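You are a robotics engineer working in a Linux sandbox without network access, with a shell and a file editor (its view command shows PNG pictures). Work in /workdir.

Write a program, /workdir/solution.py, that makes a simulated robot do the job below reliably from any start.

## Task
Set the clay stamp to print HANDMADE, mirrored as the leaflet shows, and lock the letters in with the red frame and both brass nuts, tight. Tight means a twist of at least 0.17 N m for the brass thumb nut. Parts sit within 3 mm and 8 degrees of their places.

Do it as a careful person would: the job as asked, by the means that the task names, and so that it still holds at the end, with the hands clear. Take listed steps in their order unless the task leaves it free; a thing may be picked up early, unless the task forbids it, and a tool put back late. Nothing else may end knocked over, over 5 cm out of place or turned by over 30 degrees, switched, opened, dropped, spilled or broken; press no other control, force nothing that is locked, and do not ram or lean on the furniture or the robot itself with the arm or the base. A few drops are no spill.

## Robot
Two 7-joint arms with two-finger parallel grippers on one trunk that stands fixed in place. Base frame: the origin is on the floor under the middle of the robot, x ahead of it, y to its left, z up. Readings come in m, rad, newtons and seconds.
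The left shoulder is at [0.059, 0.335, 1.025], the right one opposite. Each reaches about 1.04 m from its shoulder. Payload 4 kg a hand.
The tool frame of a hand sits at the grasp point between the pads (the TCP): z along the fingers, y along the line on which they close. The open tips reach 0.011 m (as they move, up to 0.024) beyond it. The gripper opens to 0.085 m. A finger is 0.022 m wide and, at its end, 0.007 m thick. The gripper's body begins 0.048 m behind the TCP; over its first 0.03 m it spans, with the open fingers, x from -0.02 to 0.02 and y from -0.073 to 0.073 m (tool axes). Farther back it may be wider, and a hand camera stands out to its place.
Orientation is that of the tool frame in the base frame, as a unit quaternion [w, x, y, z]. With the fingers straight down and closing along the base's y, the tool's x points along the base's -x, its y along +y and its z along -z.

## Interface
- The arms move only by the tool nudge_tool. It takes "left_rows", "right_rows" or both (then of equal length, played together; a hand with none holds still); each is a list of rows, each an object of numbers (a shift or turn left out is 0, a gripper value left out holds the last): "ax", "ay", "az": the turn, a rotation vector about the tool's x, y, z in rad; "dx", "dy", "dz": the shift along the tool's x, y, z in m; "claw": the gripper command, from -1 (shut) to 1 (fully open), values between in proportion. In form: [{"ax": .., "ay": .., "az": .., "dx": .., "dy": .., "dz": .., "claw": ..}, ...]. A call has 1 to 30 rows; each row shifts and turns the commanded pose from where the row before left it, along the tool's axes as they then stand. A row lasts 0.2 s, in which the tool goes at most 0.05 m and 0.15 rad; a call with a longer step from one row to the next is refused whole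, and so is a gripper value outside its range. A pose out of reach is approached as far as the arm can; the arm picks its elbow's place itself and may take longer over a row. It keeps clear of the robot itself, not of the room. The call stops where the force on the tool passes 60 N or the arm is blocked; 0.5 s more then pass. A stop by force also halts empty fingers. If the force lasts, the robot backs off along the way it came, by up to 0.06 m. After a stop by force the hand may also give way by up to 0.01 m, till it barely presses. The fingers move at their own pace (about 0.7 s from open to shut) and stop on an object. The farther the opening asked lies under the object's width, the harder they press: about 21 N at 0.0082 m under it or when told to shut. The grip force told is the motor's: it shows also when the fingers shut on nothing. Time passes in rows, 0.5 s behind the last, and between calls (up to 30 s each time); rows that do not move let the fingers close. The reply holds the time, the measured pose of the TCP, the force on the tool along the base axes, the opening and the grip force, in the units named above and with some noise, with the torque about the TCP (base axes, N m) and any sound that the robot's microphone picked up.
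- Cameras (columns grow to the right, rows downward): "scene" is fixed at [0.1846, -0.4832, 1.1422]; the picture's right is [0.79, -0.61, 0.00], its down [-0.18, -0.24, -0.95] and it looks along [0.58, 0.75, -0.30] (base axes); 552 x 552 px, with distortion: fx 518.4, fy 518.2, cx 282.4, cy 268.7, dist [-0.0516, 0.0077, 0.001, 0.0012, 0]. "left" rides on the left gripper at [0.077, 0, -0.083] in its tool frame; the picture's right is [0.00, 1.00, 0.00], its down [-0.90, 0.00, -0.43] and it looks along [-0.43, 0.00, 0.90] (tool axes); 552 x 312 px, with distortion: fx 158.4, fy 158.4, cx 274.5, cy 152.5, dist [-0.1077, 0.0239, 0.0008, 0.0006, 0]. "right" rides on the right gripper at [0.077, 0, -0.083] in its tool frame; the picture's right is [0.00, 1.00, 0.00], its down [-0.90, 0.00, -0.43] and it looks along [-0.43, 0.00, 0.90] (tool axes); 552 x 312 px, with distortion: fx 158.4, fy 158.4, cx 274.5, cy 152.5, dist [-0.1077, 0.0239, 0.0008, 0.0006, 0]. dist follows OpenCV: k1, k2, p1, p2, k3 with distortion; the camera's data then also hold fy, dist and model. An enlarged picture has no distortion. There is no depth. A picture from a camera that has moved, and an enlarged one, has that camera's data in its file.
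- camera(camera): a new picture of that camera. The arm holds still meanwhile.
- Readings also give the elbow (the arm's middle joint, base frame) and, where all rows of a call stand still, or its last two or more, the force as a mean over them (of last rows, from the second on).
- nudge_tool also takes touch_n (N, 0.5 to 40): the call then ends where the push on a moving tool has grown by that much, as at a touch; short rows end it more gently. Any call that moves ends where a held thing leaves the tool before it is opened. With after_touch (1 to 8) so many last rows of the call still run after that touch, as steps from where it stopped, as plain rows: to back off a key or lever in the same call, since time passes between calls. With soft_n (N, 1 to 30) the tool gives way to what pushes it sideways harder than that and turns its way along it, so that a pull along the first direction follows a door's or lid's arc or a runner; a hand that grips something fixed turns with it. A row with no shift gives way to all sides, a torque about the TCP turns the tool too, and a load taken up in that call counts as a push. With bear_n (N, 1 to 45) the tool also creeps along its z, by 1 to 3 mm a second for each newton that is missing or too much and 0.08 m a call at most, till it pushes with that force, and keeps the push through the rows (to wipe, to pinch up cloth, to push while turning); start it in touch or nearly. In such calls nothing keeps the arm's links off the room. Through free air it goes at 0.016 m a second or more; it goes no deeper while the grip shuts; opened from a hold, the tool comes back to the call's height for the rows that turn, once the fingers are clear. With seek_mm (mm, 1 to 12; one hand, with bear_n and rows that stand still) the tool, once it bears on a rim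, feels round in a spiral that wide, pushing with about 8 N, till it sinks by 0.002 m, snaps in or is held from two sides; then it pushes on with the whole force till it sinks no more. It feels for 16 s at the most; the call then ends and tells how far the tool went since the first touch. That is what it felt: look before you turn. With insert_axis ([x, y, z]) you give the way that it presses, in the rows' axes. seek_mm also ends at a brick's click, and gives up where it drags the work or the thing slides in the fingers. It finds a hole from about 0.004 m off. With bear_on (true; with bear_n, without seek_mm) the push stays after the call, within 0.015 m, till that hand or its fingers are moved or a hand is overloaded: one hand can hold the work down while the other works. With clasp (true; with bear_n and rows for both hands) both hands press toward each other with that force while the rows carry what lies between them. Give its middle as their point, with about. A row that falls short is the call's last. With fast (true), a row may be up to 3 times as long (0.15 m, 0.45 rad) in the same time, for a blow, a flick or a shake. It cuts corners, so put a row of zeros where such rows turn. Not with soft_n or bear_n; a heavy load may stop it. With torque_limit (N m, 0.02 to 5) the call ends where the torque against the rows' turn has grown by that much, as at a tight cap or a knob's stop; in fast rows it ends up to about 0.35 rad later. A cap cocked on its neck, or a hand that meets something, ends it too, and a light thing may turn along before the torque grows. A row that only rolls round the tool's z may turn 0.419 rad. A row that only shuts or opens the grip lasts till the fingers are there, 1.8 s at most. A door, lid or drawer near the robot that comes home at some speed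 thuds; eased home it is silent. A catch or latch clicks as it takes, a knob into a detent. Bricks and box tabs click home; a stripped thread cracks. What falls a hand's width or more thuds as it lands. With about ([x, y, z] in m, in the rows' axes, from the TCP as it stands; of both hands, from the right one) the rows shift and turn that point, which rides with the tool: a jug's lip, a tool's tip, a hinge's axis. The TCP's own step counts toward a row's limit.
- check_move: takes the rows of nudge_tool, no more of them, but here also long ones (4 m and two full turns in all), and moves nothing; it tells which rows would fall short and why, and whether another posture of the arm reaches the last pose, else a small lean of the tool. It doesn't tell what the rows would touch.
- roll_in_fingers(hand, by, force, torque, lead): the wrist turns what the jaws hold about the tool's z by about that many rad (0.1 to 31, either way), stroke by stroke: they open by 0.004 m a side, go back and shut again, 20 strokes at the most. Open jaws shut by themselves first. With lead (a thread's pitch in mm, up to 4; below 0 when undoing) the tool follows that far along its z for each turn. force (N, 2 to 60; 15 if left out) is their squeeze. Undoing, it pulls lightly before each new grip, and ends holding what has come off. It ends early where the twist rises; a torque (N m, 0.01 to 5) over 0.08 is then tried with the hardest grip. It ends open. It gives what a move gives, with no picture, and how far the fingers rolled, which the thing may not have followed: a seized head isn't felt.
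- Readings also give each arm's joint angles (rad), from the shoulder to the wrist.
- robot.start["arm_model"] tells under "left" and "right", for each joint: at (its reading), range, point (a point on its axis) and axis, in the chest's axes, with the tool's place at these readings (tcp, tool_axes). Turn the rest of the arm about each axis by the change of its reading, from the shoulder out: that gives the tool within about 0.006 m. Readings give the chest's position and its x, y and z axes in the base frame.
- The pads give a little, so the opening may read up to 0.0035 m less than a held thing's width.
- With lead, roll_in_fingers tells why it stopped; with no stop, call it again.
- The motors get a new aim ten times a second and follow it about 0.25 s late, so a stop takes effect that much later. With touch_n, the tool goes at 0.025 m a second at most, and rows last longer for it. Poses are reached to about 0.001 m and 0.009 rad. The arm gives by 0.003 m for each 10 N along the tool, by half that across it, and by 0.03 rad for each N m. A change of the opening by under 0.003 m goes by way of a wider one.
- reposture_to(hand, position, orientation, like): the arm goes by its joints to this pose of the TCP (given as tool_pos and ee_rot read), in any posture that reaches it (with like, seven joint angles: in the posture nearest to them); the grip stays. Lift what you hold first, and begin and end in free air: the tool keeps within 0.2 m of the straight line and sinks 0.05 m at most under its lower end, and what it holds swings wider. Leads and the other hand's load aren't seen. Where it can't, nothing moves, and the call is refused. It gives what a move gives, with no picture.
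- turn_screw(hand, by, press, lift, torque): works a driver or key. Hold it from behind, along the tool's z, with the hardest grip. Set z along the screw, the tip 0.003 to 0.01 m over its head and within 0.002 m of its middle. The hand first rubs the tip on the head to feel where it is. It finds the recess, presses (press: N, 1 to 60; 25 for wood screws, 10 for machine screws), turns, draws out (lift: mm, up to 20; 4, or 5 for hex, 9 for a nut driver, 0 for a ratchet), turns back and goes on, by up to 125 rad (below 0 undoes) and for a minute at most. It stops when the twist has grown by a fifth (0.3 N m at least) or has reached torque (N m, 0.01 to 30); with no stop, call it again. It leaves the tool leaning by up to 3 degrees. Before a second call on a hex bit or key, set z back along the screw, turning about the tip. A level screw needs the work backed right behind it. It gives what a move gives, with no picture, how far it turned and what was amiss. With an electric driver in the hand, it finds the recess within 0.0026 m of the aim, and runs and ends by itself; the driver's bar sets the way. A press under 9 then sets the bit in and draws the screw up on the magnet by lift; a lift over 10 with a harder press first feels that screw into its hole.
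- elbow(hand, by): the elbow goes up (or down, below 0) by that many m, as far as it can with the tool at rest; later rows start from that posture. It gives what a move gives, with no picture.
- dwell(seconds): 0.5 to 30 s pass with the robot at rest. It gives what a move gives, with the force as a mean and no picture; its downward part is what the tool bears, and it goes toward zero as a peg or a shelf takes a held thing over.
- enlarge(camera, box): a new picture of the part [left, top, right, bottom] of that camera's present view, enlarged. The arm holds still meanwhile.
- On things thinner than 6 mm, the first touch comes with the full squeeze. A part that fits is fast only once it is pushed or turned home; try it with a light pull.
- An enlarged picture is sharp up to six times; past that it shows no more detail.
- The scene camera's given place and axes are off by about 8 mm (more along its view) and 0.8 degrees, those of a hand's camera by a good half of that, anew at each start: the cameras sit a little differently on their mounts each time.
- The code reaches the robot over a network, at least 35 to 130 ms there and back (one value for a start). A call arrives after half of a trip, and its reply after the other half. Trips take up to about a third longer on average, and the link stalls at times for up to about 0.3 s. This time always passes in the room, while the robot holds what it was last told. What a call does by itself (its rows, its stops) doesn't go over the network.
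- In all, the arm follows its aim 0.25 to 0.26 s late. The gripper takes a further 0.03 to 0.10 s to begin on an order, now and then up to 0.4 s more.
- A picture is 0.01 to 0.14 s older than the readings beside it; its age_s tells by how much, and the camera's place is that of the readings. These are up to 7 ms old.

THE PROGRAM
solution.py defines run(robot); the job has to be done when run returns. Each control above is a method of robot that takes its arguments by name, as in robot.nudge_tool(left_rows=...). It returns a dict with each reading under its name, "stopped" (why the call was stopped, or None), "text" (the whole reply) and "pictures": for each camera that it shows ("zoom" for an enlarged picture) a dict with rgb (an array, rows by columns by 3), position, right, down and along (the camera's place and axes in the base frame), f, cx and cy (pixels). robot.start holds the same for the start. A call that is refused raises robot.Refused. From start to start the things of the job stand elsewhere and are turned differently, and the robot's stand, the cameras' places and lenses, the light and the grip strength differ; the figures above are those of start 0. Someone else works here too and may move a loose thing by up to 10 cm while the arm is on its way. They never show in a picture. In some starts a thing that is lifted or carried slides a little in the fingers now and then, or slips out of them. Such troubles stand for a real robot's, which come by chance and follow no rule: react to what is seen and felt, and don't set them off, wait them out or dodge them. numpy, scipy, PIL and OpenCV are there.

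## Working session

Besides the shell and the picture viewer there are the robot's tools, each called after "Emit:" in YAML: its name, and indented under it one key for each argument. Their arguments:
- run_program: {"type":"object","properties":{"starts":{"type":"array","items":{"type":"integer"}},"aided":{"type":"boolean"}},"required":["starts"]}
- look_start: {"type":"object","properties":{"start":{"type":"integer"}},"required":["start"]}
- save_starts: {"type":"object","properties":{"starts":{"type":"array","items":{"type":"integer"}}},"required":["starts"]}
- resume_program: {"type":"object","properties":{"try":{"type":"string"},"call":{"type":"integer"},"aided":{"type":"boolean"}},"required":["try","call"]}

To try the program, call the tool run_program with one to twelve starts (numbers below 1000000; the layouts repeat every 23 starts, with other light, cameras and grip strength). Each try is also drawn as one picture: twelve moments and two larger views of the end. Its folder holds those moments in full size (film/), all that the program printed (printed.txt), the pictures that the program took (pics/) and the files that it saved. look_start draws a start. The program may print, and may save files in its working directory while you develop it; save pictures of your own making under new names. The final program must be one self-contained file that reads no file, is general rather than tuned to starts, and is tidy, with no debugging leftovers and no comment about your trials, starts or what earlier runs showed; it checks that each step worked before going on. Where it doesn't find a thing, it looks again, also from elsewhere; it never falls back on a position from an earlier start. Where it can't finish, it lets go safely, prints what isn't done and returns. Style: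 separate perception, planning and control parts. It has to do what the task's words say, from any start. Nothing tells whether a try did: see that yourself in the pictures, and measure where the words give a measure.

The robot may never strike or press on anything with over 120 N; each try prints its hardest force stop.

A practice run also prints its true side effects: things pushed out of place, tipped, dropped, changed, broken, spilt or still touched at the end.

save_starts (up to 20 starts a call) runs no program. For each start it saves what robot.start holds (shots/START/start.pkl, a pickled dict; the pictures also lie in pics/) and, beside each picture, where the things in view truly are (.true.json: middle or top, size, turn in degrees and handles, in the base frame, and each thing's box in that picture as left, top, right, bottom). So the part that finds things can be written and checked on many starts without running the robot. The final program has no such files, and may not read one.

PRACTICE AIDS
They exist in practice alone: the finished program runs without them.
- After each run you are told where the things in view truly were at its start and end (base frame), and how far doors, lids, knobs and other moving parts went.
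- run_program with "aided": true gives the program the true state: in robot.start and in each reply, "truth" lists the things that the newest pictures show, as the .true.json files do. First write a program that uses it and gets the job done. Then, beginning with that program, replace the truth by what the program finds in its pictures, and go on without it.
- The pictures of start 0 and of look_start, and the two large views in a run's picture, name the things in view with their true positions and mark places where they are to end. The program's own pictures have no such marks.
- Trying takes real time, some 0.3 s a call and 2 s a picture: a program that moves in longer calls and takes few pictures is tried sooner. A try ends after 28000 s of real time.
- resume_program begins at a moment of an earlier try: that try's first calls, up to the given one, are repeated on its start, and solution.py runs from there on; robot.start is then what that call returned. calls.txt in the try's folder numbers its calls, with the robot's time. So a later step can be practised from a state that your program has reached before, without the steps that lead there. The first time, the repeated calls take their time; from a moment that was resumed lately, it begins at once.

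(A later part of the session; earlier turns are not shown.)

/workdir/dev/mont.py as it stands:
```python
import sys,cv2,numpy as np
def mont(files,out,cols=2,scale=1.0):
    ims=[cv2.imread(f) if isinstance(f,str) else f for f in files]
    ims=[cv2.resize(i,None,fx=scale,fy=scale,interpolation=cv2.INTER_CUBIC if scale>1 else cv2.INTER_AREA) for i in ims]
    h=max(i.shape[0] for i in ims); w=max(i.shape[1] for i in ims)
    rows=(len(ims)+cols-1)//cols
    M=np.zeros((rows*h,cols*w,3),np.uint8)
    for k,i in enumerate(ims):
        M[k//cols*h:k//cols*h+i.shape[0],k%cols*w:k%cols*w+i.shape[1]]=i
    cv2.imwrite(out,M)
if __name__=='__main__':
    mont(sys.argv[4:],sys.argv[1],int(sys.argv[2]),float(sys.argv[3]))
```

View /tmp/m.png

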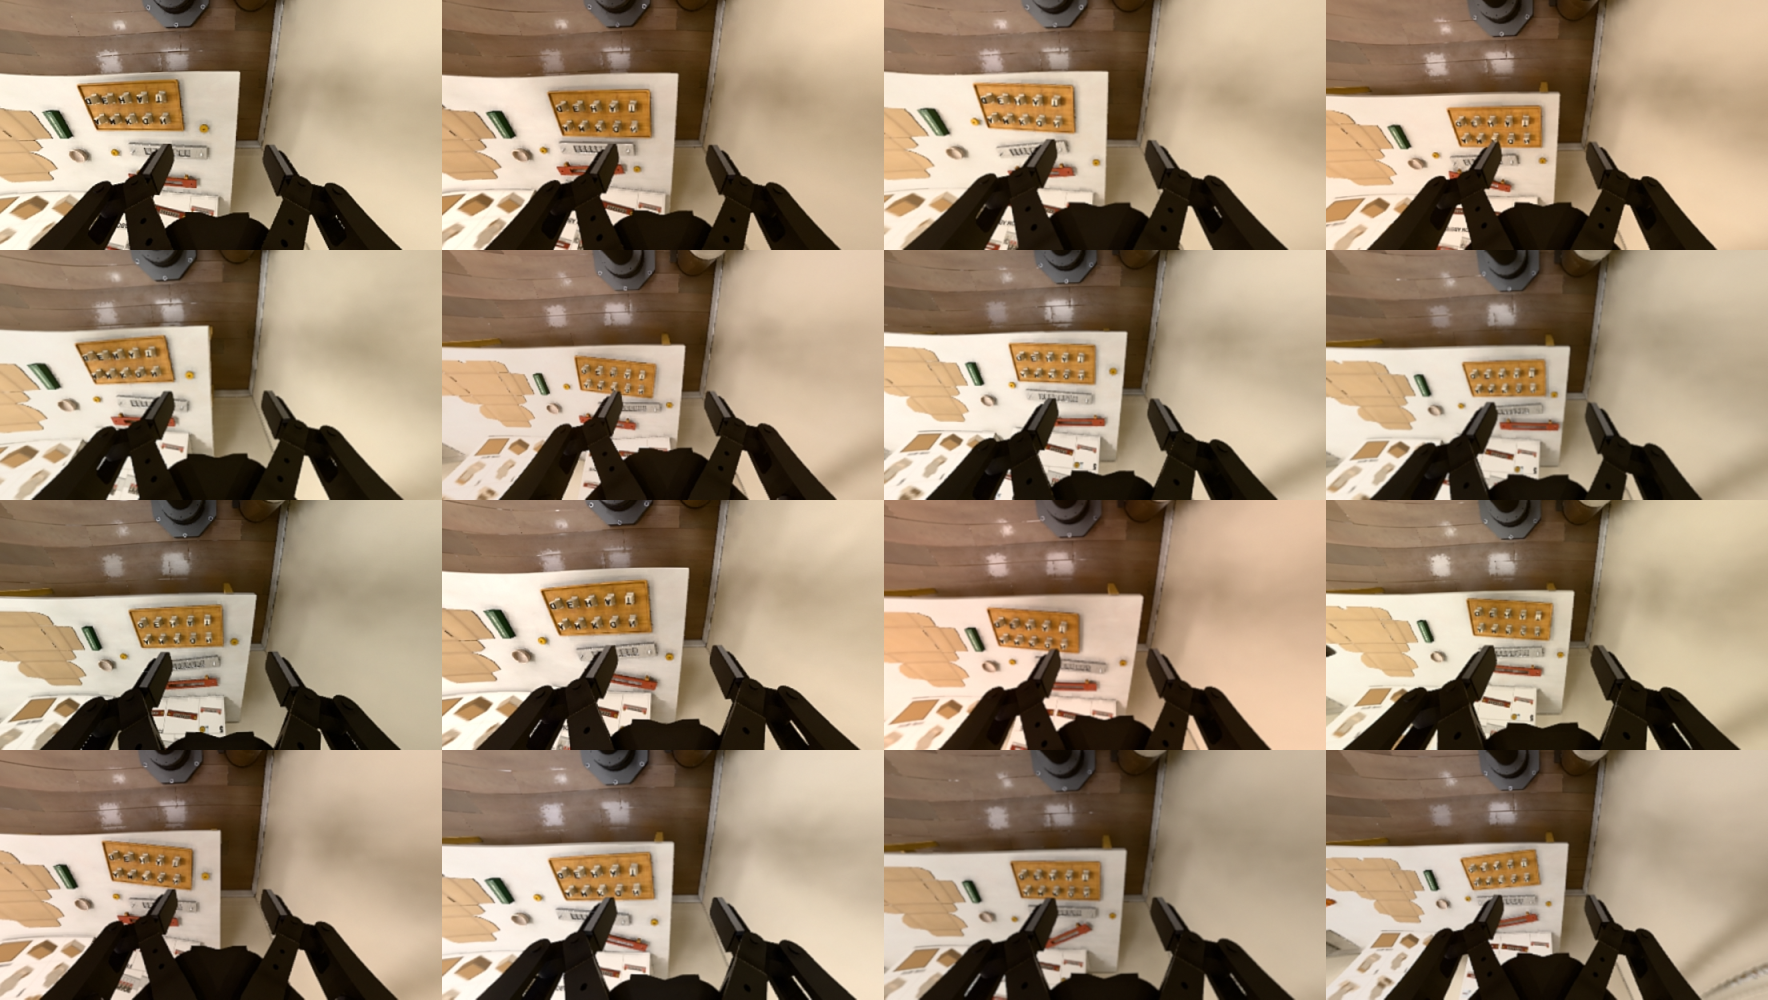

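```bash
mkdir -p /workdir/src; cd /workdir/src
cat > a_head.py <<'EOF'
"""Set the clay stamp to print HANDMADE and lock the letters in with the frame and both nuts.

The left arm does the work, guided by its hand camera. Lengths are in m, angles in rad and
poses are 4 x 4 matrices in the base frame.
"""
from collections import namedtuple
from functools import lru_cache

import cv2
import numpy as np
from scipy import ndimage
from scipy.optimize import least_squares
from scipy.spatial.transform import Rotation

MM = 0.001
DEG = np.pi / 180
UP = np.array([0.0, 0.0, 1.0])

WORD = "HANDMADE"

# The parts. Each has its origin in the middle of its underside.
# A block's y runs to the top of its letter; the x of holder, frame and tray is their long side.
TABLE_HEIGHT = 0.74
BLOCK_WIDTH, BODY_DEPTH, FOOT_DEPTH = 16 * MM, 20 * MM, 28 * MM
BLOCK_HEIGHT, FOOT_HEIGHT, GLYPH_RELIEF = 31 * MM, 5 * MM, 2.2 * MM
GLYPH_SIZE, STROKE_RADIUS = np.array([10.4, 13.8]) * MM, 1.4 * MM
HOLDER_SIZE = np.array([256, 46, 13]) * MM
POCKET_SIZE, POCKET_PITCH = np.array([17.4, 29.4, 5]) * MM, 19 * MM
STUD_OFFSET, STUD_RADIUS, STUD_TOP = 112 * MM, 3 * MM, 29.5 * MM
FRAME_SIZE, WINDOW_SIZE = np.array([256, 42, 5]) * MM, np.array([152.4, 21.8]) * MM
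FRAME_HOLE_RADIUS, REST_HEIGHT = 3.85 * MM, 14 * MM
NUT_RADIUS, NUT_HEIGHT, THREAD_PITCH = 12.5 * MM, 12 * MM, 1 * MM
TRAY_SIZE, TRAY_FLOOR = np.array([290, 145, 11]) * MM, 5 * MM

# Centre lines of the letters' strokes in a unit square, as they print.
FONT = {
    "H": [[(0, 0), (0, 1)], [(1, 0), (1, 1)], [(0, .5), (1, .5)]],
    "A": [[(0, 0), (.5, 1), (1, 0)], [(.2, .33), (.8, .33)]],
    "N": [[(0, 0), (0, 1), (1, 0), (1, 1)]],
    "D": [[(0, 0), (0, 1), (.6, 1), (1, .75), (1, .25), (.6, 0), (0, 0)]],
    "M": [[(0, 0), (0, 1), (.5, .35), (1, 1), (1, 0)]],
    "E": [[(1, 1), (0, 1), (0, 0), (1, 0)], [(0, .5), (.8, .5)]],
    "K": [[(0, 0), (0, 1)], [(0, .4), (1, 1)], [(.3, .58), (1, 0)]],
    "T": [[(0, 1), (1, 1)], [(.5, 1), (.5, 0)]],
}
SAME_UPSIDE_DOWN = "HN"

# The robot. The "tip" is the point between the ends of the nearly shut fingers.
TIP_BEYOND_TCP = 24 * MM
WRIST_BEHIND_TIP = 333.5 * MM
SHOULDER_ON_CHEST = np.array([0.059, 0.335, 0.0])
WRIST_REACH = 0.727
FINGER_HALF_WIDTH = 11 * MM
FULL_OPENING = 85 * MM
CAMERA_FROM_TIP = np.array([77, 0, -107]) * MM
CAMERA_TILT = 25.5 * DEG


class Trouble(Exception):
    """A step did not work out."""


# ---------------------------------------------------------------- geometry

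def turn(x=0.0, y=0.0, z=0.0):
    return Rotation.from_rotvec([x, y, z]).as_matrix()


def rotation_vector(matrix):
    return Rotation.from_matrix(matrix).as_rotvec()


def pose(position=(0, 0, 0), rotation=np.eye(3)):
    result = np.eye(4)
    result[:3, :3], result[:3, 3] = rotation, position
    return result


def level_pose(position, yaw):
    return pose(position, turn(z=yaw))


def small_motion(twist):
    return pose(twist[:3], turn(*twist[3:]))


def place_of(p):
    return p[:3, 3].copy()


def yaw_of(p):
    return np.arctan2(p[1, 0], p[0, 0])


def tilt_of(p):
    return np.arccos(np.clip(p[2, 2], -1, 1))


def apply(p, points):
    return np.asarray(points) @ p[:3, :3].T + p[:3, 3]


def inverse(p):
    return np.linalg.inv(p)


def wrap(angle, period=2 * np.pi):
    return (angle + period / 2) % period - period / 2


def flat_distance(a, b):
    return float(np.hypot(a[0] - b[0], a[1] - b[1]))


class Posture(namedtuple("Posture", "azimuth lean roll", defaults=(0.0, 0.0))):
    """How the hand is held: the camera's side points to the azimuth, the fingers lean toward
    that side about the closing line, and roll tips the closing line out of the level."""

    def rotation(self):
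        return turn(z=self.azimuth) @ turn(x=self.roll) @ turn(y=-self.lean) @ np.diag([1.0, -1.0, -1.0])
EOF
cat > d_control.py <<'EOF'


# ---------------------------------------------------------------- control

class Hand:
    """Moves one hand about its tip, always starting from the measured pose."""

    ROW_STEP, ROW_TURN, ROLL_TURN, ROWS_PER_CALL = 0.04, 0.135, 0.4, 30

    def __init__(self, robot, side):
        self.robot, self.side = robot, side
        self.reading = robot.start
        axes = self.tip[:3, :3]
        azimuth = wrap(np.arctan2(axes[1, 1], axes[0, 1]) + np.pi / 2 + 30 * DEG) - 30 * DEG
        azimuth = wrap(azimuth + np.pi + 30 * DEG) - 30 * DEG
        rest = turn(z=-azimuth) @ axes[:, 2]
        self.posture = Posture(azimuth, np.arcsin(rest[0]), np.arctan2(rest[1], -rest[2]))

    def value(self, name):
        return np.array(self.reading[f"{self.side}_{name}"], dtype=float)

    @property
    def tip(self):
        w, x, y, z = self.value("ee_rot")
        axes = Rotation.from_quat([x, y, z, w]).as_matrix()
        return pose(self.value("tool_pos") + TIP_BEYOND_TCP * axes[:, 2], axes)

    @property
    def position(self):
        return place_of(self.tip)

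    @property
    def opening(self):
        return float(self.value("gripper_width"))

    def send(self, rows, **limits):
        """Plays the rows; tells whether they were cut short."""
        for first in range(0, len(rows), self.ROWS_PER_CALL):
            part = {f"{self.side}_rows": rows[first:first + self.ROWS_PER_CALL]}
            self.reading = self.robot.nudge_tool(**part, **limits)
            if self.reading["stopped"]:
                return True
        return False

    @staticmethod
    def rows_along(path):
        rows = []
        to_tcp = pose([0, 0, -TIP_BEYOND_TCP])
        for before, after in zip(path, path[1:]):
            step = inverse(before @ to_tcp) @ after @ to_tcp
            numbers = np.r_[place_of(step), rotation_vector(step[:3, :3])]
            rows.append(dict(zip(("dx", "dy", "dz", "ax", "ay", "az"), map(float, numbers))))
        return rows

    def line(self, position, posture, step):
        start, angles = self.tip, np.array(self.posture)
        change, shift = np.array(posture) - angles, np.asarray(position) - place_of(start)
        stray = rotation_vector(self.posture.rotation().T @ start[:3, :3])
        swing = np.linalg.norm(change) * 1.05 + np.linalg.norm(stray)
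        count = int(np.ceil(max(np.linalg.norm(shift) / step, swing / self.ROW_TURN, 1)))
        return [pose(place_of(start) + t * shift, Posture(*(angles + t * change)).rotation() @ turn(*(stray * (1 - t))))
                for t in np.linspace(0, 1, count + 1)]

    def move(self, position, posture=None, opening=None, step=ROW_STEP, rest=0, **limits):
        """Goes in a straight line; tells whether the move was cut short."""
        posture = posture or self.posture
        rows = self.rows_along(self.line(position, posture, step))
        if opening is not None:
            rows[0]["claw"] = self.claw(opening)
        self.posture = posture
        return self.send(rows + [{"dx": 0.0}] * rest, **limits)

    def shift(self, offset, step=ROW_STEP, **limits):
        """Adds a shift to the commanded pose, leaving its orientation alone."""
        count = int(np.ceil(max(np.linalg.norm(offset) / step, 1)))
        dx, dy, dz = map(float, self.tip[:3, :3].T @ offset / count)
        return self.send([{"dx": dx, "dy": dy, "dz": dz}] * count, **limits)

    def settle(self, position, posture=None, tolerance=0.3 * MM, angle=0.006, tries=10):
        """Corrects the pose until it is measured to be right; tells whether it is."""
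        self.posture = posture or self.posture
        for attempt in range(tries + 1):
            now = self.tip
            offset = position - place_of(now)
            twist = rotation_vector(self.posture.rotation() @ now[:3, :3].T)
            askew = np.linalg.norm(twist) > angle
            if np.linalg.norm(offset * [1, 1, 0.5]) < tolerance and not askew:
                return True
            if attempt == tries or np.linalg.norm(offset) > 0.03 or np.linalg.norm(twist) > 0.1:
                return False
            gain = 0.7
            aim = pose(place_of(now) + gain * offset, turn(*(twist * gain * askew)) @ now[:3, :3])
            if self.send(self.rows_along([now, aim])):
                return False

    @staticmethod
    def claw(opening):
        return float(np.clip(2 * opening / FULL_OPENING - 1, -1, 1))

    def open(self, opening):
        self.send([{"claw": self.claw(opening)}])

    def shut(self):
        self.send([{"claw": -1.0}])
        return self.opening
EOF
cat > /workdir/dev/collect.py <<'EOF'

import pickle
SHOTS=[]
def eye_rot(post): 
    s,c=np.sin(CAMERA_TILT),np.cos(CAMERA_TILT)
    return post.rotation()@np.array([[0,-c,-s],[1,0,0],[0,-s,c]])
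def shoot(robot,h,lens,P,half,tag):
    T=h.tip; s,c=np.sin(CAMERA_TILT),np.cos(CAMERA_TILT)
    C=T@pose(CAMERA_FROM_TIP,np.array([[0,-c,-s],[1,0,0],[0,-s,c]]))
    q=apply(inverse(C),P)
    K=np.array([[lens['f'],0,lens['cx']],[0,lens['fy'],lens['cy']],[0,0,1]])
    u,v=cv2.projectPoints(q[None],np.zeros(3),np.zeros(3),K,np.array(lens['dist']))[0].ravel()
    w,hh=276/half,156/half
    u=np.clip(u,w,552-w); v=np.clip(v,hh,312-hh)
    r=robot.enlarge(camera='left',box=[int(u-w),int(v-hh),int(u+w),int(v+hh)])
    SHOTS.append(dict(r['pictures']['zoom'],tag=tag,tip=T,opening=h.opening,truth=r.get('truth')))
    return r.get('truth')
def aim(h,P,post,dist,rest=2,**kw):
    eye=np.array(P)-eye_rot(post)[:,2]*dist
    h.move(eye-post.rotation()@CAMERA_FROM_TIP,post,rest=rest,**kw)
def run(robot):
    L=Hand(robot,'left'); R=Hand(robot,'right'); print(L.posture)
    lens=robot.start['pictures']['left']
    R.move([0.28,-0.2,1.15])
    tr={}
    def sh(P,m,tag):
        for t in shoot(robot,L,lens,np.array(P),m,tag) or []:
            if 'centre' in t: tr[t['name']+(str(t['centre'][1]>.1) if 'nut' in t['name'] else '')]=t
    P=Posture(0,CAMERA_TILT)
    for x in (.74,.58):
        aim(L,[x,.1,.74],P,.3); sh([x+.04,.1,.74],1.7,'over')
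    T=np.r_[tr['type tray']['centre'][:2],.776]
    for a,l,d in ((0,25.5,.17),(70,10,.14),(0,0,.16),(0,45,.15),(-90,45,.15),(-90,25.5,.14),(-180,0,.15),(-90,0,.2)):
        aim(L,T,Posture(a*DEG,l*DEG),d); sh(T,3,'cal')
    h=tr['type holder']; H=level_pose(np.r_[h['centre'][:2],.753],h['yaw']*DEG)
    # one letter from tray to above its pocket and in
    b=tr['letter h block']; B=level_pose(np.r_[b['centre'][:2],.745],b['yaw']*DEG); P=Posture(yaw_of(B),CAMERA_TILT)
    aim(L,apply(B,[0,0,.031]),P,.15,opening=.034); sh(apply(B,[0,0,.031]),6,'block')
    G=apply(B,[-.001,0,.013]); L.move(G+[0,0,.025]); print(L.settle(G+[0,0,.025],tolerance=.0005)); print(L.shift(-.025*UP,.005,touch_n=5)); print(L.settle(G),L.position-G)
    print(L.shut()); sh(L.position+[0,0,.01],4,'held0')
    L.shift(.045*UP); sh(L.position+[0,0,.01],4,'held1')
    P=Posture(yaw_of(H),CAMERA_TILT)
    for i in (0,4,7):
        Q=apply(H,[(3.5-i)*.019,0,0]); aim(L,Q,P,.17); sh(Q,4,'pocket%d'%i)
    Q=apply(H,[3.5*.019-.001,0,.013+.002]); L.move(Q+[0,0,.02]); L.move(Q); print(L.settle(Q),L.position-Q); sh(Q,3,'hover')
    print(L.shift(-.009*UP,.001,touch_n=3),L.position-Q,L.value('ft_force'))
    sh(Q,3,'down')
    L.move(Q+[0,0,.03]); L.move(G+[0,0,.05]); L.move(G+[0,0,.003],Posture(yaw_of(B),CAMERA_TILT)); L.shift(-.006*UP,.001,touch_n=3); L.open(.034); L.shift(.06*UP)
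    for k in (1,-1):
        S=apply(H,[k*.112,0,.0165]); aim(L,S,Posture(-30*DEG,CAMERA_TILT),.14); sh(S,6,'stud')
    for k in ('True','False'):
        N=np.r_[tr['brass thumb nut'+k]['centre'][:2],.752]; aim(L,N+[0,0,.05],Posture(-20*DEG,CAMERA_TILT),.14);aim(L,N,Posture(-20*DEG,CAMERA_TILT),.15); sh(N,6,'nut'); L.shift(.04*UP)
    F=np.r_[tr['clamp frame']['centre'][:2],.759]; aim(L,F,Posture(0,CAMERA_TILT),.19); sh(F,2,'frame')
    print(L.reading['time_s'])
    pickle.dump((SHOTS,tr),open('shots.pkl','wb'))
EOF
cat a_head.py d_control.py ../dev/collect.py > ../solution.py; cd ..; python3 -c "
import solution,pickle,numpy as np
class R: start=pickle.load(open('shots/3/start.pkl','rb'))
print(solution.Hand(R,'left').posture)"
```

```text
Posture(azimuth=np.float64(-5.551115123125783e-16), lean=np.float64(0.0), roll=np.float64(0.0))
```

Emit:
run_program:
  starts: [3,4,11,12,19,22]
  aided: true

```text
start 3: the program ran to its end; ended at 86 s after 70 calls; force stops 0; side effects: none; picture: runs/011_start3/film.png
truly, at the start (base frame, m): type holder middle [0.741, 0.092, 0.755], turned -82.0 degrees; letter h block middle [0.564, 0.112, 0.76], turned -90.0 degrees; letter a block middle [0.567, 0.162, 0.76], turned -97.0 degrees; letter n block middle [0.629, 0.209, 0.76], turned -91.0 degrees; letter d block middle [0.559, 0.012, 0.76], turned 91.0 degrees; letter m block middle [0.622, 0.059, 0.76], turned -95.0 degrees; letter a block middle [0.619, 0.009, 0.76], turned -88.0 degrees; letter d block middle [0.627, 0.159, 0.76], turned 84.0 degrees; letter e block middle [0.562, 0.062, 0.76], turned -96.0 degrees; clamp frame middle [0.844, 0.104, 0.756], turned -82.0 degrees; brass thumb nut middle [0.791, 0.315, 0.746], turned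 -107.0 degrees; brass thumb nut middle [0.637, -0.077, 0.746], turned -100.0 degrees; letter t block middle [0.569, 0.212, 0.76], turned -98.0 degrees; letter k block middle [0.624, 0.109, 0.76], turned -89.0 degrees; type tray middle [0.594, 0.11, 0.745], turned -93.0 degrees; brush carton middle [0.64, -0.218, 0.749], turned -2.0 degrees
truly, at the end (base frame, m): type holder middle [0.741, 0.092, 0.755], turned -82.0 degrees; letter h block middle [0.565, 0.111, 0.76], turned -90.0 degrees; letter a block middle [0.567, 0.162, 0.76], turned -97.0 degrees; letter n block middle [0.629, 0.209, 0.76], turned -91.0 degrees; letter d block middle [0.559, 0.012, 0.76], turned 91.0 degrees; letter m block middle [0.622, 0.059, 0.76], turned -95.0 degrees; letter a block middle [0.619, 0.009, 0.76], turned -88.0 degrees; letter d block middle [0.627, 0.159, 0.76], turned 84.0 degrees; letter e block middle [0.562, 0.062, 0.76], turned -96.0 degrees; clamp frame middle [0.844, 0.104, 0.756], turned -82.0 degrees; brass thumb nut middle [0.791, 0.315, 0.746], turned -107.0 degrees; brass thumb nut middle [0.637, -0.077, 0.746], turned -100.0 degrees; frame rest middle [0.844, 0.104, 0.747], turned -82.0 degrees; letter k block middle [0.624, 0.109, 0.76], turned -89.0 degrees; clay stamp leaflet middle [1.045, 0.085, 0.873], turned -93.0 degrees; type tray middle [0.594, 0.11, 0.745], turned -93.0 degrees
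Posture(azimuth=np.float64(-5.551115123125783e-16), lean=np.float64(0.0), roll=np.float64(0.0))
True
False
True [-1.93179704e-04  3.90554205e-05  3.51918865e-04]
0.0199
True [-5.78859935e-05 -9.90031257e-05  1.06290292e-04]
True [-2.39314640e-05 -2.03966866e-04 -6.99572211e-03] [-0.6 -0.5 -0.8]
86.1

start 4: the program ran to its end; ended at 90 s after 75 calls; force stops 0; side effects: none; picture: runs/011_start4/film.png
truly, at the start (base frame, m): type holder middle [0.738, 0.079, 0.755], turned -86.0 degrees; letter h block middle [0.572, 0.151, 0.76], turned -86.0 degrees; letter a block middle [0.572, 0.201, 0.76], turned -93.0 degrees; letter n block middle [0.631, 0.252, 0.76], turned -87.0 degrees; letter d block middle [0.573, 0.051, 0.76], turned 95.0 degrees; letter m block middle [0.633, 0.102, 0.76], turned -91.0 degrees; letter a block middle [0.633, 0.052, 0.76], turned -84.0 degrees; letter d block middle [0.632, 0.202, 0.76], turned 88.0 degrees; letter e block middle [0.573, 0.101, 0.76], turned -92.0 degrees; clamp frame middle [0.848, 0.042, 0.756], turned -106.0 degrees; brass thumb nut middle [0.733, 0.299, 0.746], turned -95.0 degrees; brass thumb nut middle [0.721, -0.109, 0.746], turned -64.0 degrees; letter t block middle [0.571, 0.251, 0.76], turned -94.0 degrees; letter k block middle [0.632, 0.152, 0.76], turned -85.0 degrees; type tray middle [0.602, 0.152, 0.745], turned -89.0 degrees; brush carton middle [0.64, -0.218, 0.749], turned -2.0 degrees
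truly, at the end (base frame, m): type holder middle [0.738, 0.079, 0.755], turned -86.0 degrees; letter h block middle [0.572, 0.153, 0.76], turned -86.0 degrees; letter a block middle [0.572, 0.201, 0.76], turned -93.0 degrees; letter n block middle [0.631, 0.252, 0.76], turned -87.0 degrees; letter d block middle [0.573, 0.051, 0.76], turned 95.0 degrees; letter m block middle [0.633, 0.102, 0.76], turned -91.0 degrees; letter a block middle [0.633, 0.052, 0.76], turned -84.0 degrees; letter d block middle [0.632, 0.202, 0.76], turned 88.0 degrees; letter e block middle [0.573, 0.101, 0.76], turned -92.0 degrees; clamp frame middle [0.848, 0.042, 0.756], turned -106.0 degrees; brass thumb nut middle [0.733, 0.299, 0.746], turned -95.0 degrees; brass thumb nut middle [0.721, -0.109, 0.746], turned -64.0 degrees; frame rest middle [0.848, 0.042, 0.747], turned -106.0 degrees; letter k block middle [0.632, 0.152, 0.76], turned -85.0 degrees; trinket dish middle [0.765, -0.215, 0.75], turned -90.0 degrees; type tray middle [0.602, 0.152, 0.745], turned -89.0 degrees
truly, parts that move: brown mailer left inner wall turns from 90 (shut) to 0 (open) degrees: 0 at the start, 0 to 0 on the way, 0 at the end
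Posture(azimuth=np.float64(-5.551115123125783e-16), lean=np.float64(0.001999999333333733), roll=np.float64(1.1102241348492915e-18))
True
False
True [-0.00012     0.00015718 -0.00039171]
0.0199
False [-0.00079336 -0.000375   -0.00085952]
True [-9.33553405e-05 -4.75004128e-04 -2.25952311e-03] [0.4 0.1 2. ]
90.1

start 11: the program ran to its end; ended at 87 s after 79 calls; force stops 0; side effects: none; picture: runs/011_start11/film.png
truly, at the start (base frame, m): type holder middle [0.747, 0.116, 0.755], turned -96.0 degrees; letter h block middle [0.576, 0.017, 0.76], turned -92.0 degrees; letter a block middle [0.58, 0.067, 0.76], turned -99.0 degrees; letter n block middle [0.644, 0.112, 0.76], turned -93.0 degrees; letter d block middle [0.567, -0.082, 0.76], turned 89.0 degrees; letter m block middle [0.631, -0.037, 0.76], turned -97.0 degrees; letter a block middle [0.627, -0.087, 0.76], turned -90.0 degrees; letter d block middle [0.639, 0.062, 0.76], turned 82.0 degrees; letter e block middle [0.571, -0.032, 0.76], turned -98.0 degrees; clamp frame middle [0.857, 0.081, 0.756], turned -90.0 degrees; brass thumb nut middle [0.734, 0.307, 0.746], turned -111.0 degrees; brass thumb nut middle [0.739, -0.108, 0.746], turned -73.0 degrees; brush carton middle [0.64, -0.218, 0.749], turned -2.0 degrees; letter k block middle [0.635, 0.012, 0.76], turned -91.0 degrees; type tray middle [0.605, 0.015, 0.745], turned -95.0 degrees; letter t block middle [0.584, 0.117, 0.76], turned -100.0 degrees
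truly, at the end (base frame, m): type holder middle [0.747, 0.116, 0.755], turned -96.0 degrees; letter h block middle [0.577, 0.017, 0.76], turned -92.0 degrees; letter a block middle [0.58, 0.067, 0.76], turned -99.0 degrees; letter n block middle [0.644, 0.112, 0.76], turned -93.0 degrees; letter d block middle [0.567, -0.082, 0.76], turned 89.0 degrees; letter m block middle [0.631, -0.037, 0.76], turned -97.0 degrees; letter a block middle [0.627, -0.087, 0.76], turned -90.0 degrees; letter d block middle [0.639, 0.062, 0.76], turned 82.0 degrees; letter e block middle [0.571, -0.032, 0.76], turned -98.0 degrees; clamp frame middle [0.857, 0.081, 0.756], turned -90.0 degrees; brass thumb nut middle [0.734, 0.307, 0.746], turned -111.0 degrees; brass thumb nut middle [0.739, -0.108, 0.746], turned -73.0 degrees; frame rest middle [0.857, 0.081, 0.747], turned -90.0 degrees; letter k block middle [0.635, 0.012, 0.76], turned -91.0 degrees; clay stamp leaflet middle [1.043, 0.076, 0.873], turned -95.0 degrees; type tray middle [0.605, 0.015, 0.745], turned -95.0 degrees
Posture(azimuth=np.float64(-5.551115123125783e-16), lean=np.float64(0.0), roll=np.float64(0.0))
True
False
True [0.00016069 0.0001464  0.00025221]
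0.0201
False [ 3.50349547e-04 -3.49513300e-04 -1.33380804e-06]
True [ 2.50349547e-04  5.04867001e-05 -1.60133381e-03] [-0.9 -0.1  1.6]
86.9

start 12: the program ran to its end; ended at 89 s after 74 calls; force stops 0; side effects: none; picture: runs/011_start12/film.png
truly, at the start (base frame, m): type holder middle [0.734, 0.117, 0.755], turned -87.0 degrees; letter h block middle [0.564, 0.133, 0.76], turned -91.0 degrees; letter a block middle [0.567, 0.183, 0.76], turned -98.0 degrees; letter n block middle [0.631, 0.229, 0.76], turned -92.0 degrees; letter d block middle [0.557, 0.034, 0.76], turned 90.0 degrees; letter m block middle [0.62, 0.079, 0.76], turned -96.0 degrees; letter a block middle [0.617, 0.029, 0.76], turned -89.0 degrees; letter d block middle [0.627, 0.179, 0.76], turned 83.0 degrees; letter e block middle [0.56, 0.083, 0.76], turned -97.0 degrees; clamp frame middle [0.824, 0.111, 0.756], turned -96.0 degrees; brass thumb nut middle [0.745, 0.317, 0.746], turned -93.0 degrees; brass thumb nut middle [0.815, -0.052, 0.746], turned -84.0 degrees; brush carton middle [0.64, -0.218, 0.749], turned -2.0 degrees; letter t block middle [0.571, 0.233, 0.76], turned -99.0 degrees; brown mailer left inner wall middle [0.647, -0.314, 0.741], turned to 0.0 degrees (shut 90.0, open 0.0); brown mailer left wall top middle [0.647, -0.342, 0.741], turned to 0.0 degrees (shut 90.0, open 0.0)
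truly, at the end (base frame, m): type holder middle [0.734, 0.117, 0.755], turned -87.0 degrees; letter h block middle [0.565, 0.134, 0.76], turned -91.0 degrees; letter a block middle [0.567, 0.183, 0.76], turned -98.0 degrees; letter n block middle [0.631, 0.229, 0.76], turned -92.0 degrees; letter d block middle [0.557, 0.033, 0.76], turned 90.0 degrees; letter m block middle [0.62, 0.079, 0.76], turned -96.0 degrees; letter a block middle [0.617, 0.029, 0.76], turned -89.0 degrees; letter d block middle [0.627, 0.179, 0.76], turned 83.0 degrees; letter e block middle [0.561, 0.083, 0.76], turned -97.0 degrees; clamp frame middle [0.824, 0.111, 0.756], turned -96.0 degrees; brass thumb nut middle [0.745, 0.317, 0.746], turned -93.0 degrees; brass thumb nut middle [0.815, -0.052, 0.746], turned -84.0 degrees; frame rest middle [0.824, 0.111, 0.747], turned -96.0 degrees; letter k block middle [0.624, 0.129, 0.76], turned -90.0 degrees; type tray middle [0.594, 0.131, 0.745], turned -94.0 degrees; clay stamp leaflet middle [1.04, 0.002, 0.873], turned -92.0 degrees
truly, parts that move: brown mailer left inner wall turns from 90 (shut) to 0 (open) degrees: 0 at the start, 0 to 0 on the way, 0 at the end; brown mailer left wall top turns from 90 (shut) to 0 (open) degrees: 0 at the start, 0 to 0 on the way, 0 at the end
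Posture(azimuth=np.float64(0.001999999333333391), lean=np.float64(0.0), roll=np.float64(0.0))
True
False
False [-0.00058061 -0.00045835  0.00025209]
0.02
True [ 5.56424235e-05 -3.98059380e-05  1.06774652e-04]
True [-4.43575765e-05 -2.39805938e-04 -1.89322535e-03] [-0.8  0.1  0.7]
88.8

start 19: the program ran to its end; ended at 85 s after 70 calls; force stops 0; side effects: none; picture: runs/011_start19/film.png
truly, at the start (base frame, m): type holder middle [0.725, 0.122, 0.755], turned -92.0 degrees; letter h block middle [0.566, 0.126, 0.76], turned -88.0 degrees; letter a block middle [0.567, 0.176, 0.76], turned -95.0 degrees; letter n block middle [0.628, 0.224, 0.76], turned -89.0 degrees; letter d block middle [0.563, 0.026, 0.76], turned 93.0 degrees; letter m block middle [0.624, 0.074, 0.76], turned -93.0 degrees; letter a block middle [0.623, 0.024, 0.76], turned -86.0 degrees; letter d block middle [0.627, 0.174, 0.76], turned 86.0 degrees; letter e block middle [0.564, 0.076, 0.76], turned -94.0 degrees; clamp frame middle [0.863, 0.111, 0.756], turned -58.0 degrees; brass thumb nut middle [0.746, 0.313, 0.746], turned -79.0 degrees; brass thumb nut middle [0.774, -0.089, 0.746], turned -94.0 degrees; letter t block middle [0.568, 0.226, 0.76], turned -96.0 degrees; type tray middle [0.596, 0.125, 0.745], turned -91.0 degrees; letter k block middle [0.626, 0.124, 0.76], turned -87.0 degrees; brush carton middle [0.64, -0.218, 0.749], turned -2.0 degrees
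truly, at the end (base frame, m): type holder middle [0.725, 0.122, 0.755], turned -92.0 degrees; letter h block middle [0.567, 0.123, 0.76], turned -88.0 degrees; letter a block middle [0.567, 0.176, 0.76], turned -95.0 degrees; letter n block middle [0.628, 0.224, 0.76], turned -89.0 degrees; letter d block middle [0.563, 0.026, 0.76], turned 93.0 degrees; letter m block middle [0.603, 0.096, 0.76], turned -94.0 degrees; letter a block middle [0.623, 0.024, 0.76], turned -86.0 degrees; letter d block middle [0.627, 0.174, 0.76], turned 86.0 degrees; letter e block middle [0.564, 0.076, 0.76], turned -94.0 degrees; clamp frame middle [0.863, 0.111, 0.756], turned -58.0 degrees; brass thumb nut middle [0.746, 0.313, 0.746], turned -79.0 degrees; brass thumb nut middle [0.774, -0.089, 0.746], turned -94.0 degrees; frame rest middle [0.863, 0.111, 0.747], turned -58.0 degrees; letter k block middle [0.626, 0.124, 0.76], turned -87.0 degrees; type tray middle [0.596, 0.125, 0.745], turned -91.0 degrees; clay stamp leaflet middle [1.069, -0.009, 0.873], turned -88.0 degrees
Posture(azimuth=np.float64(-5.551115123125783e-16), lean=np.float64(0.001999999333333733), roll=np.float64(1.1102241348492915e-18))
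True
False
True [-3.83305092e-05  8.22329552e-05 -3.66202565e-04]
0.02
True [ 4.14775964e-05 -2.84823616e-05 -2.80093440e-04]
True [ 2.41477596e-04 -2.84823616e-05 -2.88009344e-03] [-0.3 -0.3  0.5]
84.7

start 22: the program ran to its end; ended at 86 s after 80 calls; force stops 0; side effects: none; picture: runs/011_start22/film.png
truly, at the start (base frame, m): type holder middle [0.739, 0.098, 0.755], turned -88.0 degrees; letter h block middle [0.57, 0.094, 0.76], turned -81.0 degrees; letter a block middle [0.565, 0.144, 0.76], turned -88.0 degrees; letter n block middle [0.619, 0.2, 0.76], turned -82.0 degrees; letter d block middle [0.581, -0.005, 0.76], turned 100.0 degrees; letter m block middle [0.635, 0.051, 0.76], turned -86.0 degrees; letter a block middle [0.64, 0.001, 0.76], turned -79.0 degrees; letter d block middle [0.624, 0.15, 0.76], turned 93.0 degrees; letter e block middle [0.575, 0.044, 0.76], turned -87.0 degrees; clamp frame middle [0.86, 0.106, 0.756], turned -75.0 degrees; brass thumb nut middle [0.756, 0.282, 0.746], turned -72.0 degrees; brass thumb nut middle [0.733, -0.076, 0.746], turned -109.0 degrees; letter t block middle [0.56, 0.193, 0.76], turned -89.0 degrees; brush carton middle [0.64, -0.218, 0.749], turned -2.0 degrees; letter k block middle [0.63, 0.1, 0.76], turned -80.0 degrees; type tray middle [0.6, 0.097, 0.745], turned -84.0 degrees
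truly, at the end (base frame, m): type holder middle [0.739, 0.098, 0.755], turned -88.0 degrees; letter h block middle [0.57, 0.093, 0.76], turned -81.0 degrees; letter a block middle [0.565, 0.144, 0.76], turned -88.0 degrees; letter n block middle [0.619, 0.2, 0.76], turned -82.0 degrees; letter d block middle [0.581, -0.005, 0.76], turned 100.0 degrees; letter m block middle [0.635, 0.051, 0.76], turned -86.0 degrees; letter a block middle [0.64, 0.001, 0.76], turned -79.0 degrees; letter d block middle [0.624, 0.15, 0.76], turned 93.0 degrees; letter e block middle [0.575, 0.044, 0.76], turned -87.0 degrees; clamp frame middle [0.86, 0.106, 0.756], turned -75.0 degrees; brass thumb nut middle [0.756, 0.282, 0.746], turned -72.0 degrees; brass thumb nut middle [0.733, -0.076, 0.746], turned -109.0 degrees; letter k block middle [0.63, 0.1, 0.76], turned -80.0 degrees; letter t block middle [0.56, 0.193, 0.76], turned -89.0 degrees; type tray middle [0.6, 0.097, 0.745], turned -84.0 degrees; frame rest middle [0.86, 0.106, 0.747], turned -75.0 degrees
Posture(azimuth=np.float64(1.9999999997244444e-06), lean=np.float64(0.0020000013333317333), roll=np.float64(0.001999997333335734))
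False
False
False [-0.00052249  0.00011682 -0.00061886]
0.02
False [-0.00341124  0.08925549  0.0210752 ]
False [-0.00421124  0.08955549  0.0128752 ] [ 0.5 -0.3 -0.1]
85.4
```

```bash
cd /workdir; python3 - <<'EOF'
import re
p='src/d_control.py'; s=open(p).read()
s=s.replace("        azimuth = wrap(azimuth + np.pi + 30 * DEG) - 30 * DEG\n","")
open(p,'w').write(s)
import pickle,sys
sys.path.insert(0,'dev')
from mont import mont
S,tr=pickle.load(open('runs/011_start4/shots.pkl','rb'))
print([s['tag'] for s in S])
mont([S[i]['rgb'][...,::-1].copy() for i in (0,1,2,6,10,11,12,13,16,18,20,22)],'/tmp/m.png',3,1)
EOF
```

```text
['over', 'over', 'cal', 'cal', 'cal', 'cal', 'cal', 'cal', 'cal', 'cal', 'block', 'held0', 'held1', 'pocket0', 'pocket4', 'pocket7', 'hover', 'down', 'stud', 'stud', 'nut', 'nut', 'frame']
```

View /tmp/m.png

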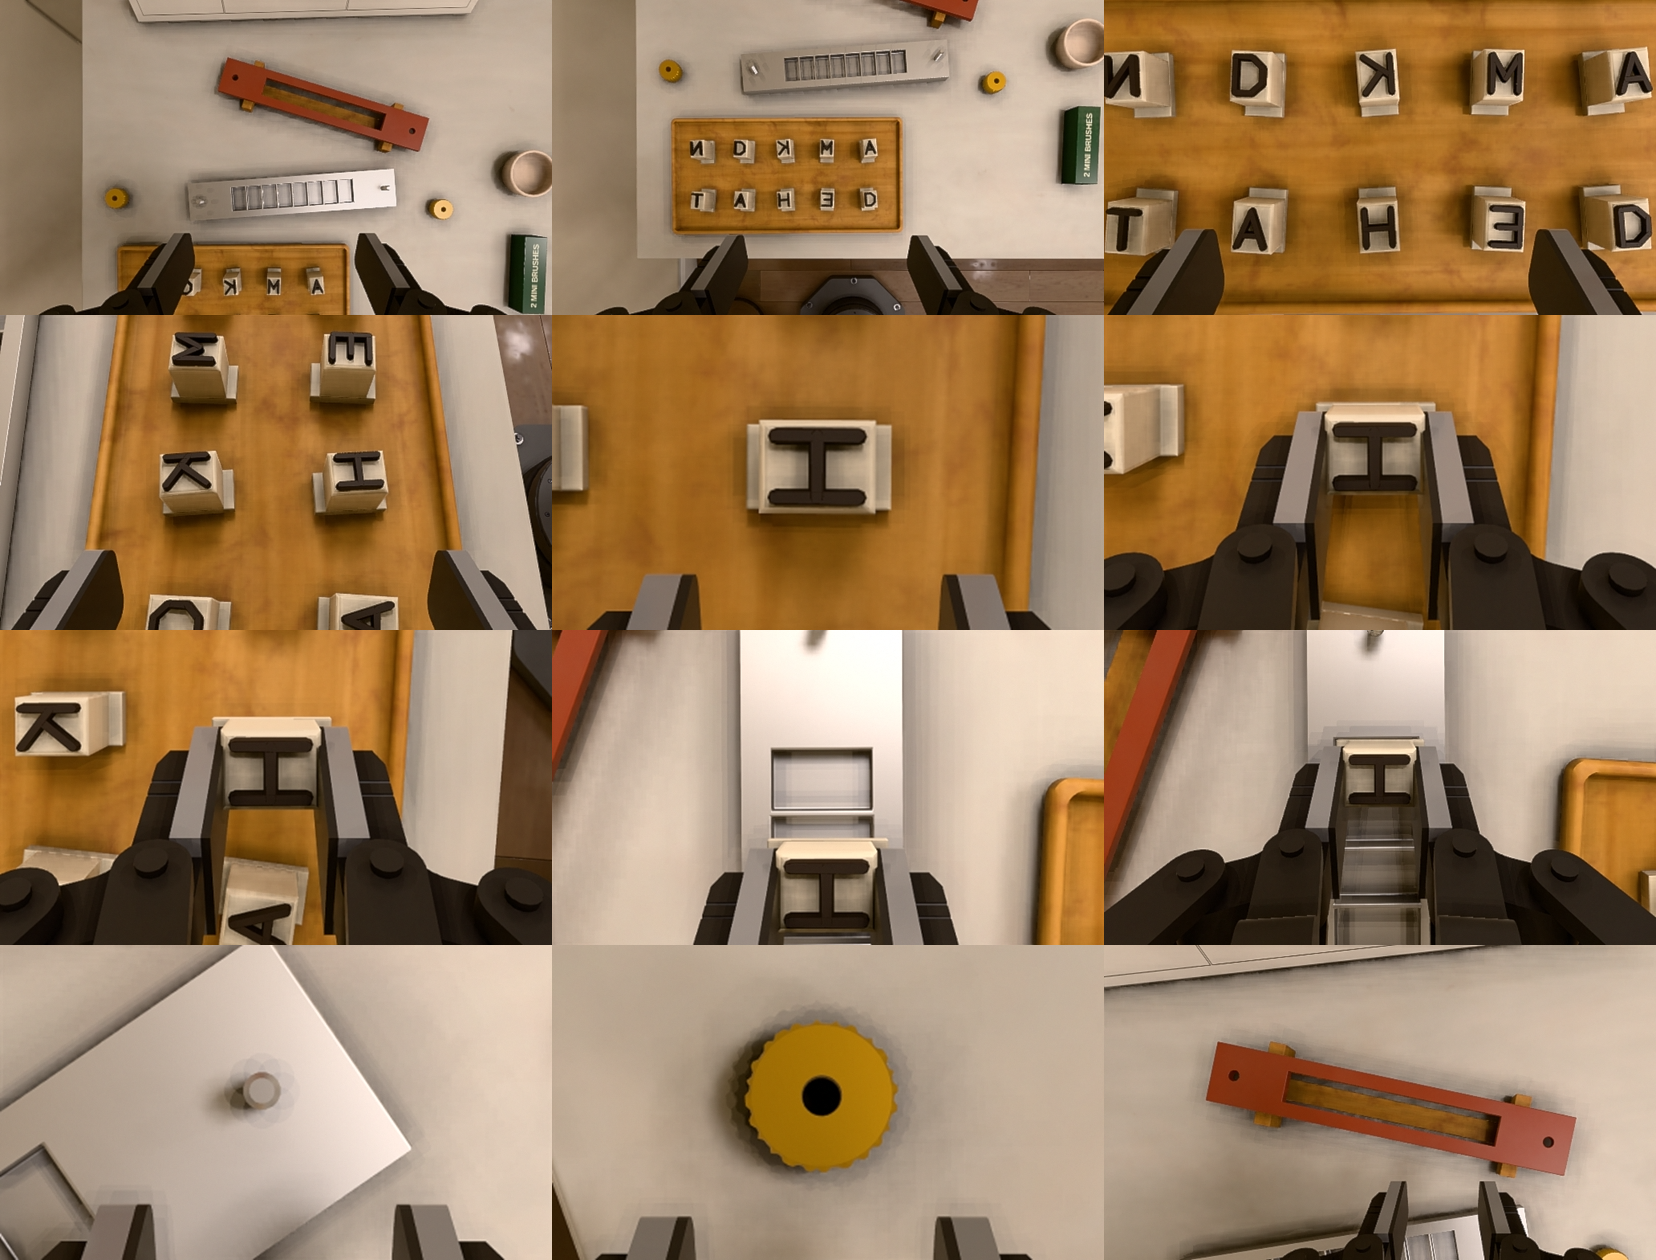

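```bash
cd /workdir; cat > dev/postest.py <<'EOF'

import pickle
def run(robot):
    L=Hand(robot,'left'); R=Hand(robot,'right'); R.move([0.28,-0.2,1.15])
    P=Posture(-88*DEG,CAMERA_TILT); Q=np.array([.74,.05,.87])
    L.move(Q,P); L.settle(Q,tries=3)
    LOG={}
    def seq(name,steps,**kw):
        out=[]; c=np.zeros(3); p0=L.position
        for s in steps:
            s=np.array(s,float)*MM; L.shift(s,**kw); c=c+s
            out.append(np.r_[c,L.position-p0-c,rotation_vector(L.tip[:3,:3]@P.rotation().T),L.value('joint angles')])
        LOG[name]=np.array(out)
    seq('A down2',[(0,0,-2)]*16)
    seq('B up2',[(0,0,2)]*16)
    seq('C alt1',[(0,0,1),(0,0,-1)]*8)
    seq('D x.3',[(.3,0,0)]*16)
    seq('E updown10',[(0,0,10),(0,0,-10)]*8)
    seq('F down.2',[(0,0,-.2)]*16)
    seq('G down2touch',[(0,0,-2)]*12,step=.001,touch_n=3)
    seq('H y.15',[(0,.15,0)]*16)
    seq('I down2slow',[(0,0,-2)]*12,step=.00025)
    seq('J down.05',[(0,0,-.05)]*16)
    pickle.dump(LOG,open('log.pkl','wb'))
EOF
cat src/a_head.py src/d_control.py dev/postest.py > solution.py
```

```text
(no output)
```

Emit:
run_program:
  starts: [4]
  aided: true

```text
start 4: the program ran to its end; ended at 149 s after 156 calls; force stops 0; side effects: none; picture: runs/012_start4/film.png
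truly, at the start (base frame, m): type holder middle [0.738, 0.079, 0.755], turned -86.0 degrees; letter h block middle [0.572, 0.151, 0.76], turned -86.0 degrees; letter a block middle [0.572, 0.201, 0.76], turned -93.0 degrees; letter n block middle [0.631, 0.252, 0.76], turned -87.0 degrees; letter d block middle [0.573, 0.051, 0.76], turned 95.0 degrees; letter m block middle [0.633, 0.102, 0.76], turned -91.0 degrees; letter a block middle [0.633, 0.052, 0.76], turned -84.0 degrees; letter d block middle [0.632, 0.202, 0.76], turned 88.0 degrees; letter e block middle [0.573, 0.101, 0.76], turned -92.0 degrees; clamp frame middle [0.848, 0.042, 0.756], turned -106.0 degrees; brass thumb nut middle [0.733, 0.299, 0.746], turned -95.0 degrees; brass thumb nut middle [0.721, -0.109, 0.746], turned -64.0 degrees; letter t block middle [0.571, 0.251, 0.76], turned -94.0 degrees; letter k block middle [0.632, 0.152, 0.76], turned -85.0 degrees; type tray middle [0.602, 0.152, 0.745], turned -89.0 degrees; brush carton middle [0.64, -0.218, 0.749], turned -2.0 degrees
truly, at the end (base frame, m): type holder middle [0.738, 0.079, 0.755], turned -86.0 degrees; letter h block middle [0.572, 0.151, 0.76], turned -86.0 degrees; letter a block middle [0.572, 0.201, 0.76], turned -93.0 degrees; letter n block middle [0.631, 0.252, 0.76], turned -87.0 degrees; letter d block middle [0.573, 0.051, 0.76], turned 95.0 degrees; letter m block middle [0.633, 0.102, 0.76], turned -91.0 degrees; letter a block middle [0.633, 0.052, 0.76], turned -84.0 degrees; letter d block middle [0.632, 0.202, 0.76], turned 88.0 degrees; letter e block middle [0.573, 0.101, 0.76], turned -92.0 degrees; clamp frame middle [0.848, 0.042, 0.756], turned -106.0 degrees; brass thumb nut middle [0.733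, 0.299, 0.746], turned -95.0 degrees; brass thumb nut middle [0.721, -0.109, 0.746], turned -64.0 degrees; frame rest middle [0.848, 0.042, 0.747], turned -106.0 degrees; letter k block middle [0.632, 0.152, 0.76], turned -85.0 degrees; type tray middle [0.602, 0.152, 0.745], turned -89.0 degrees; letter t block middle [0.571, 0.251, 0.76], turned -94.0 degrees
```

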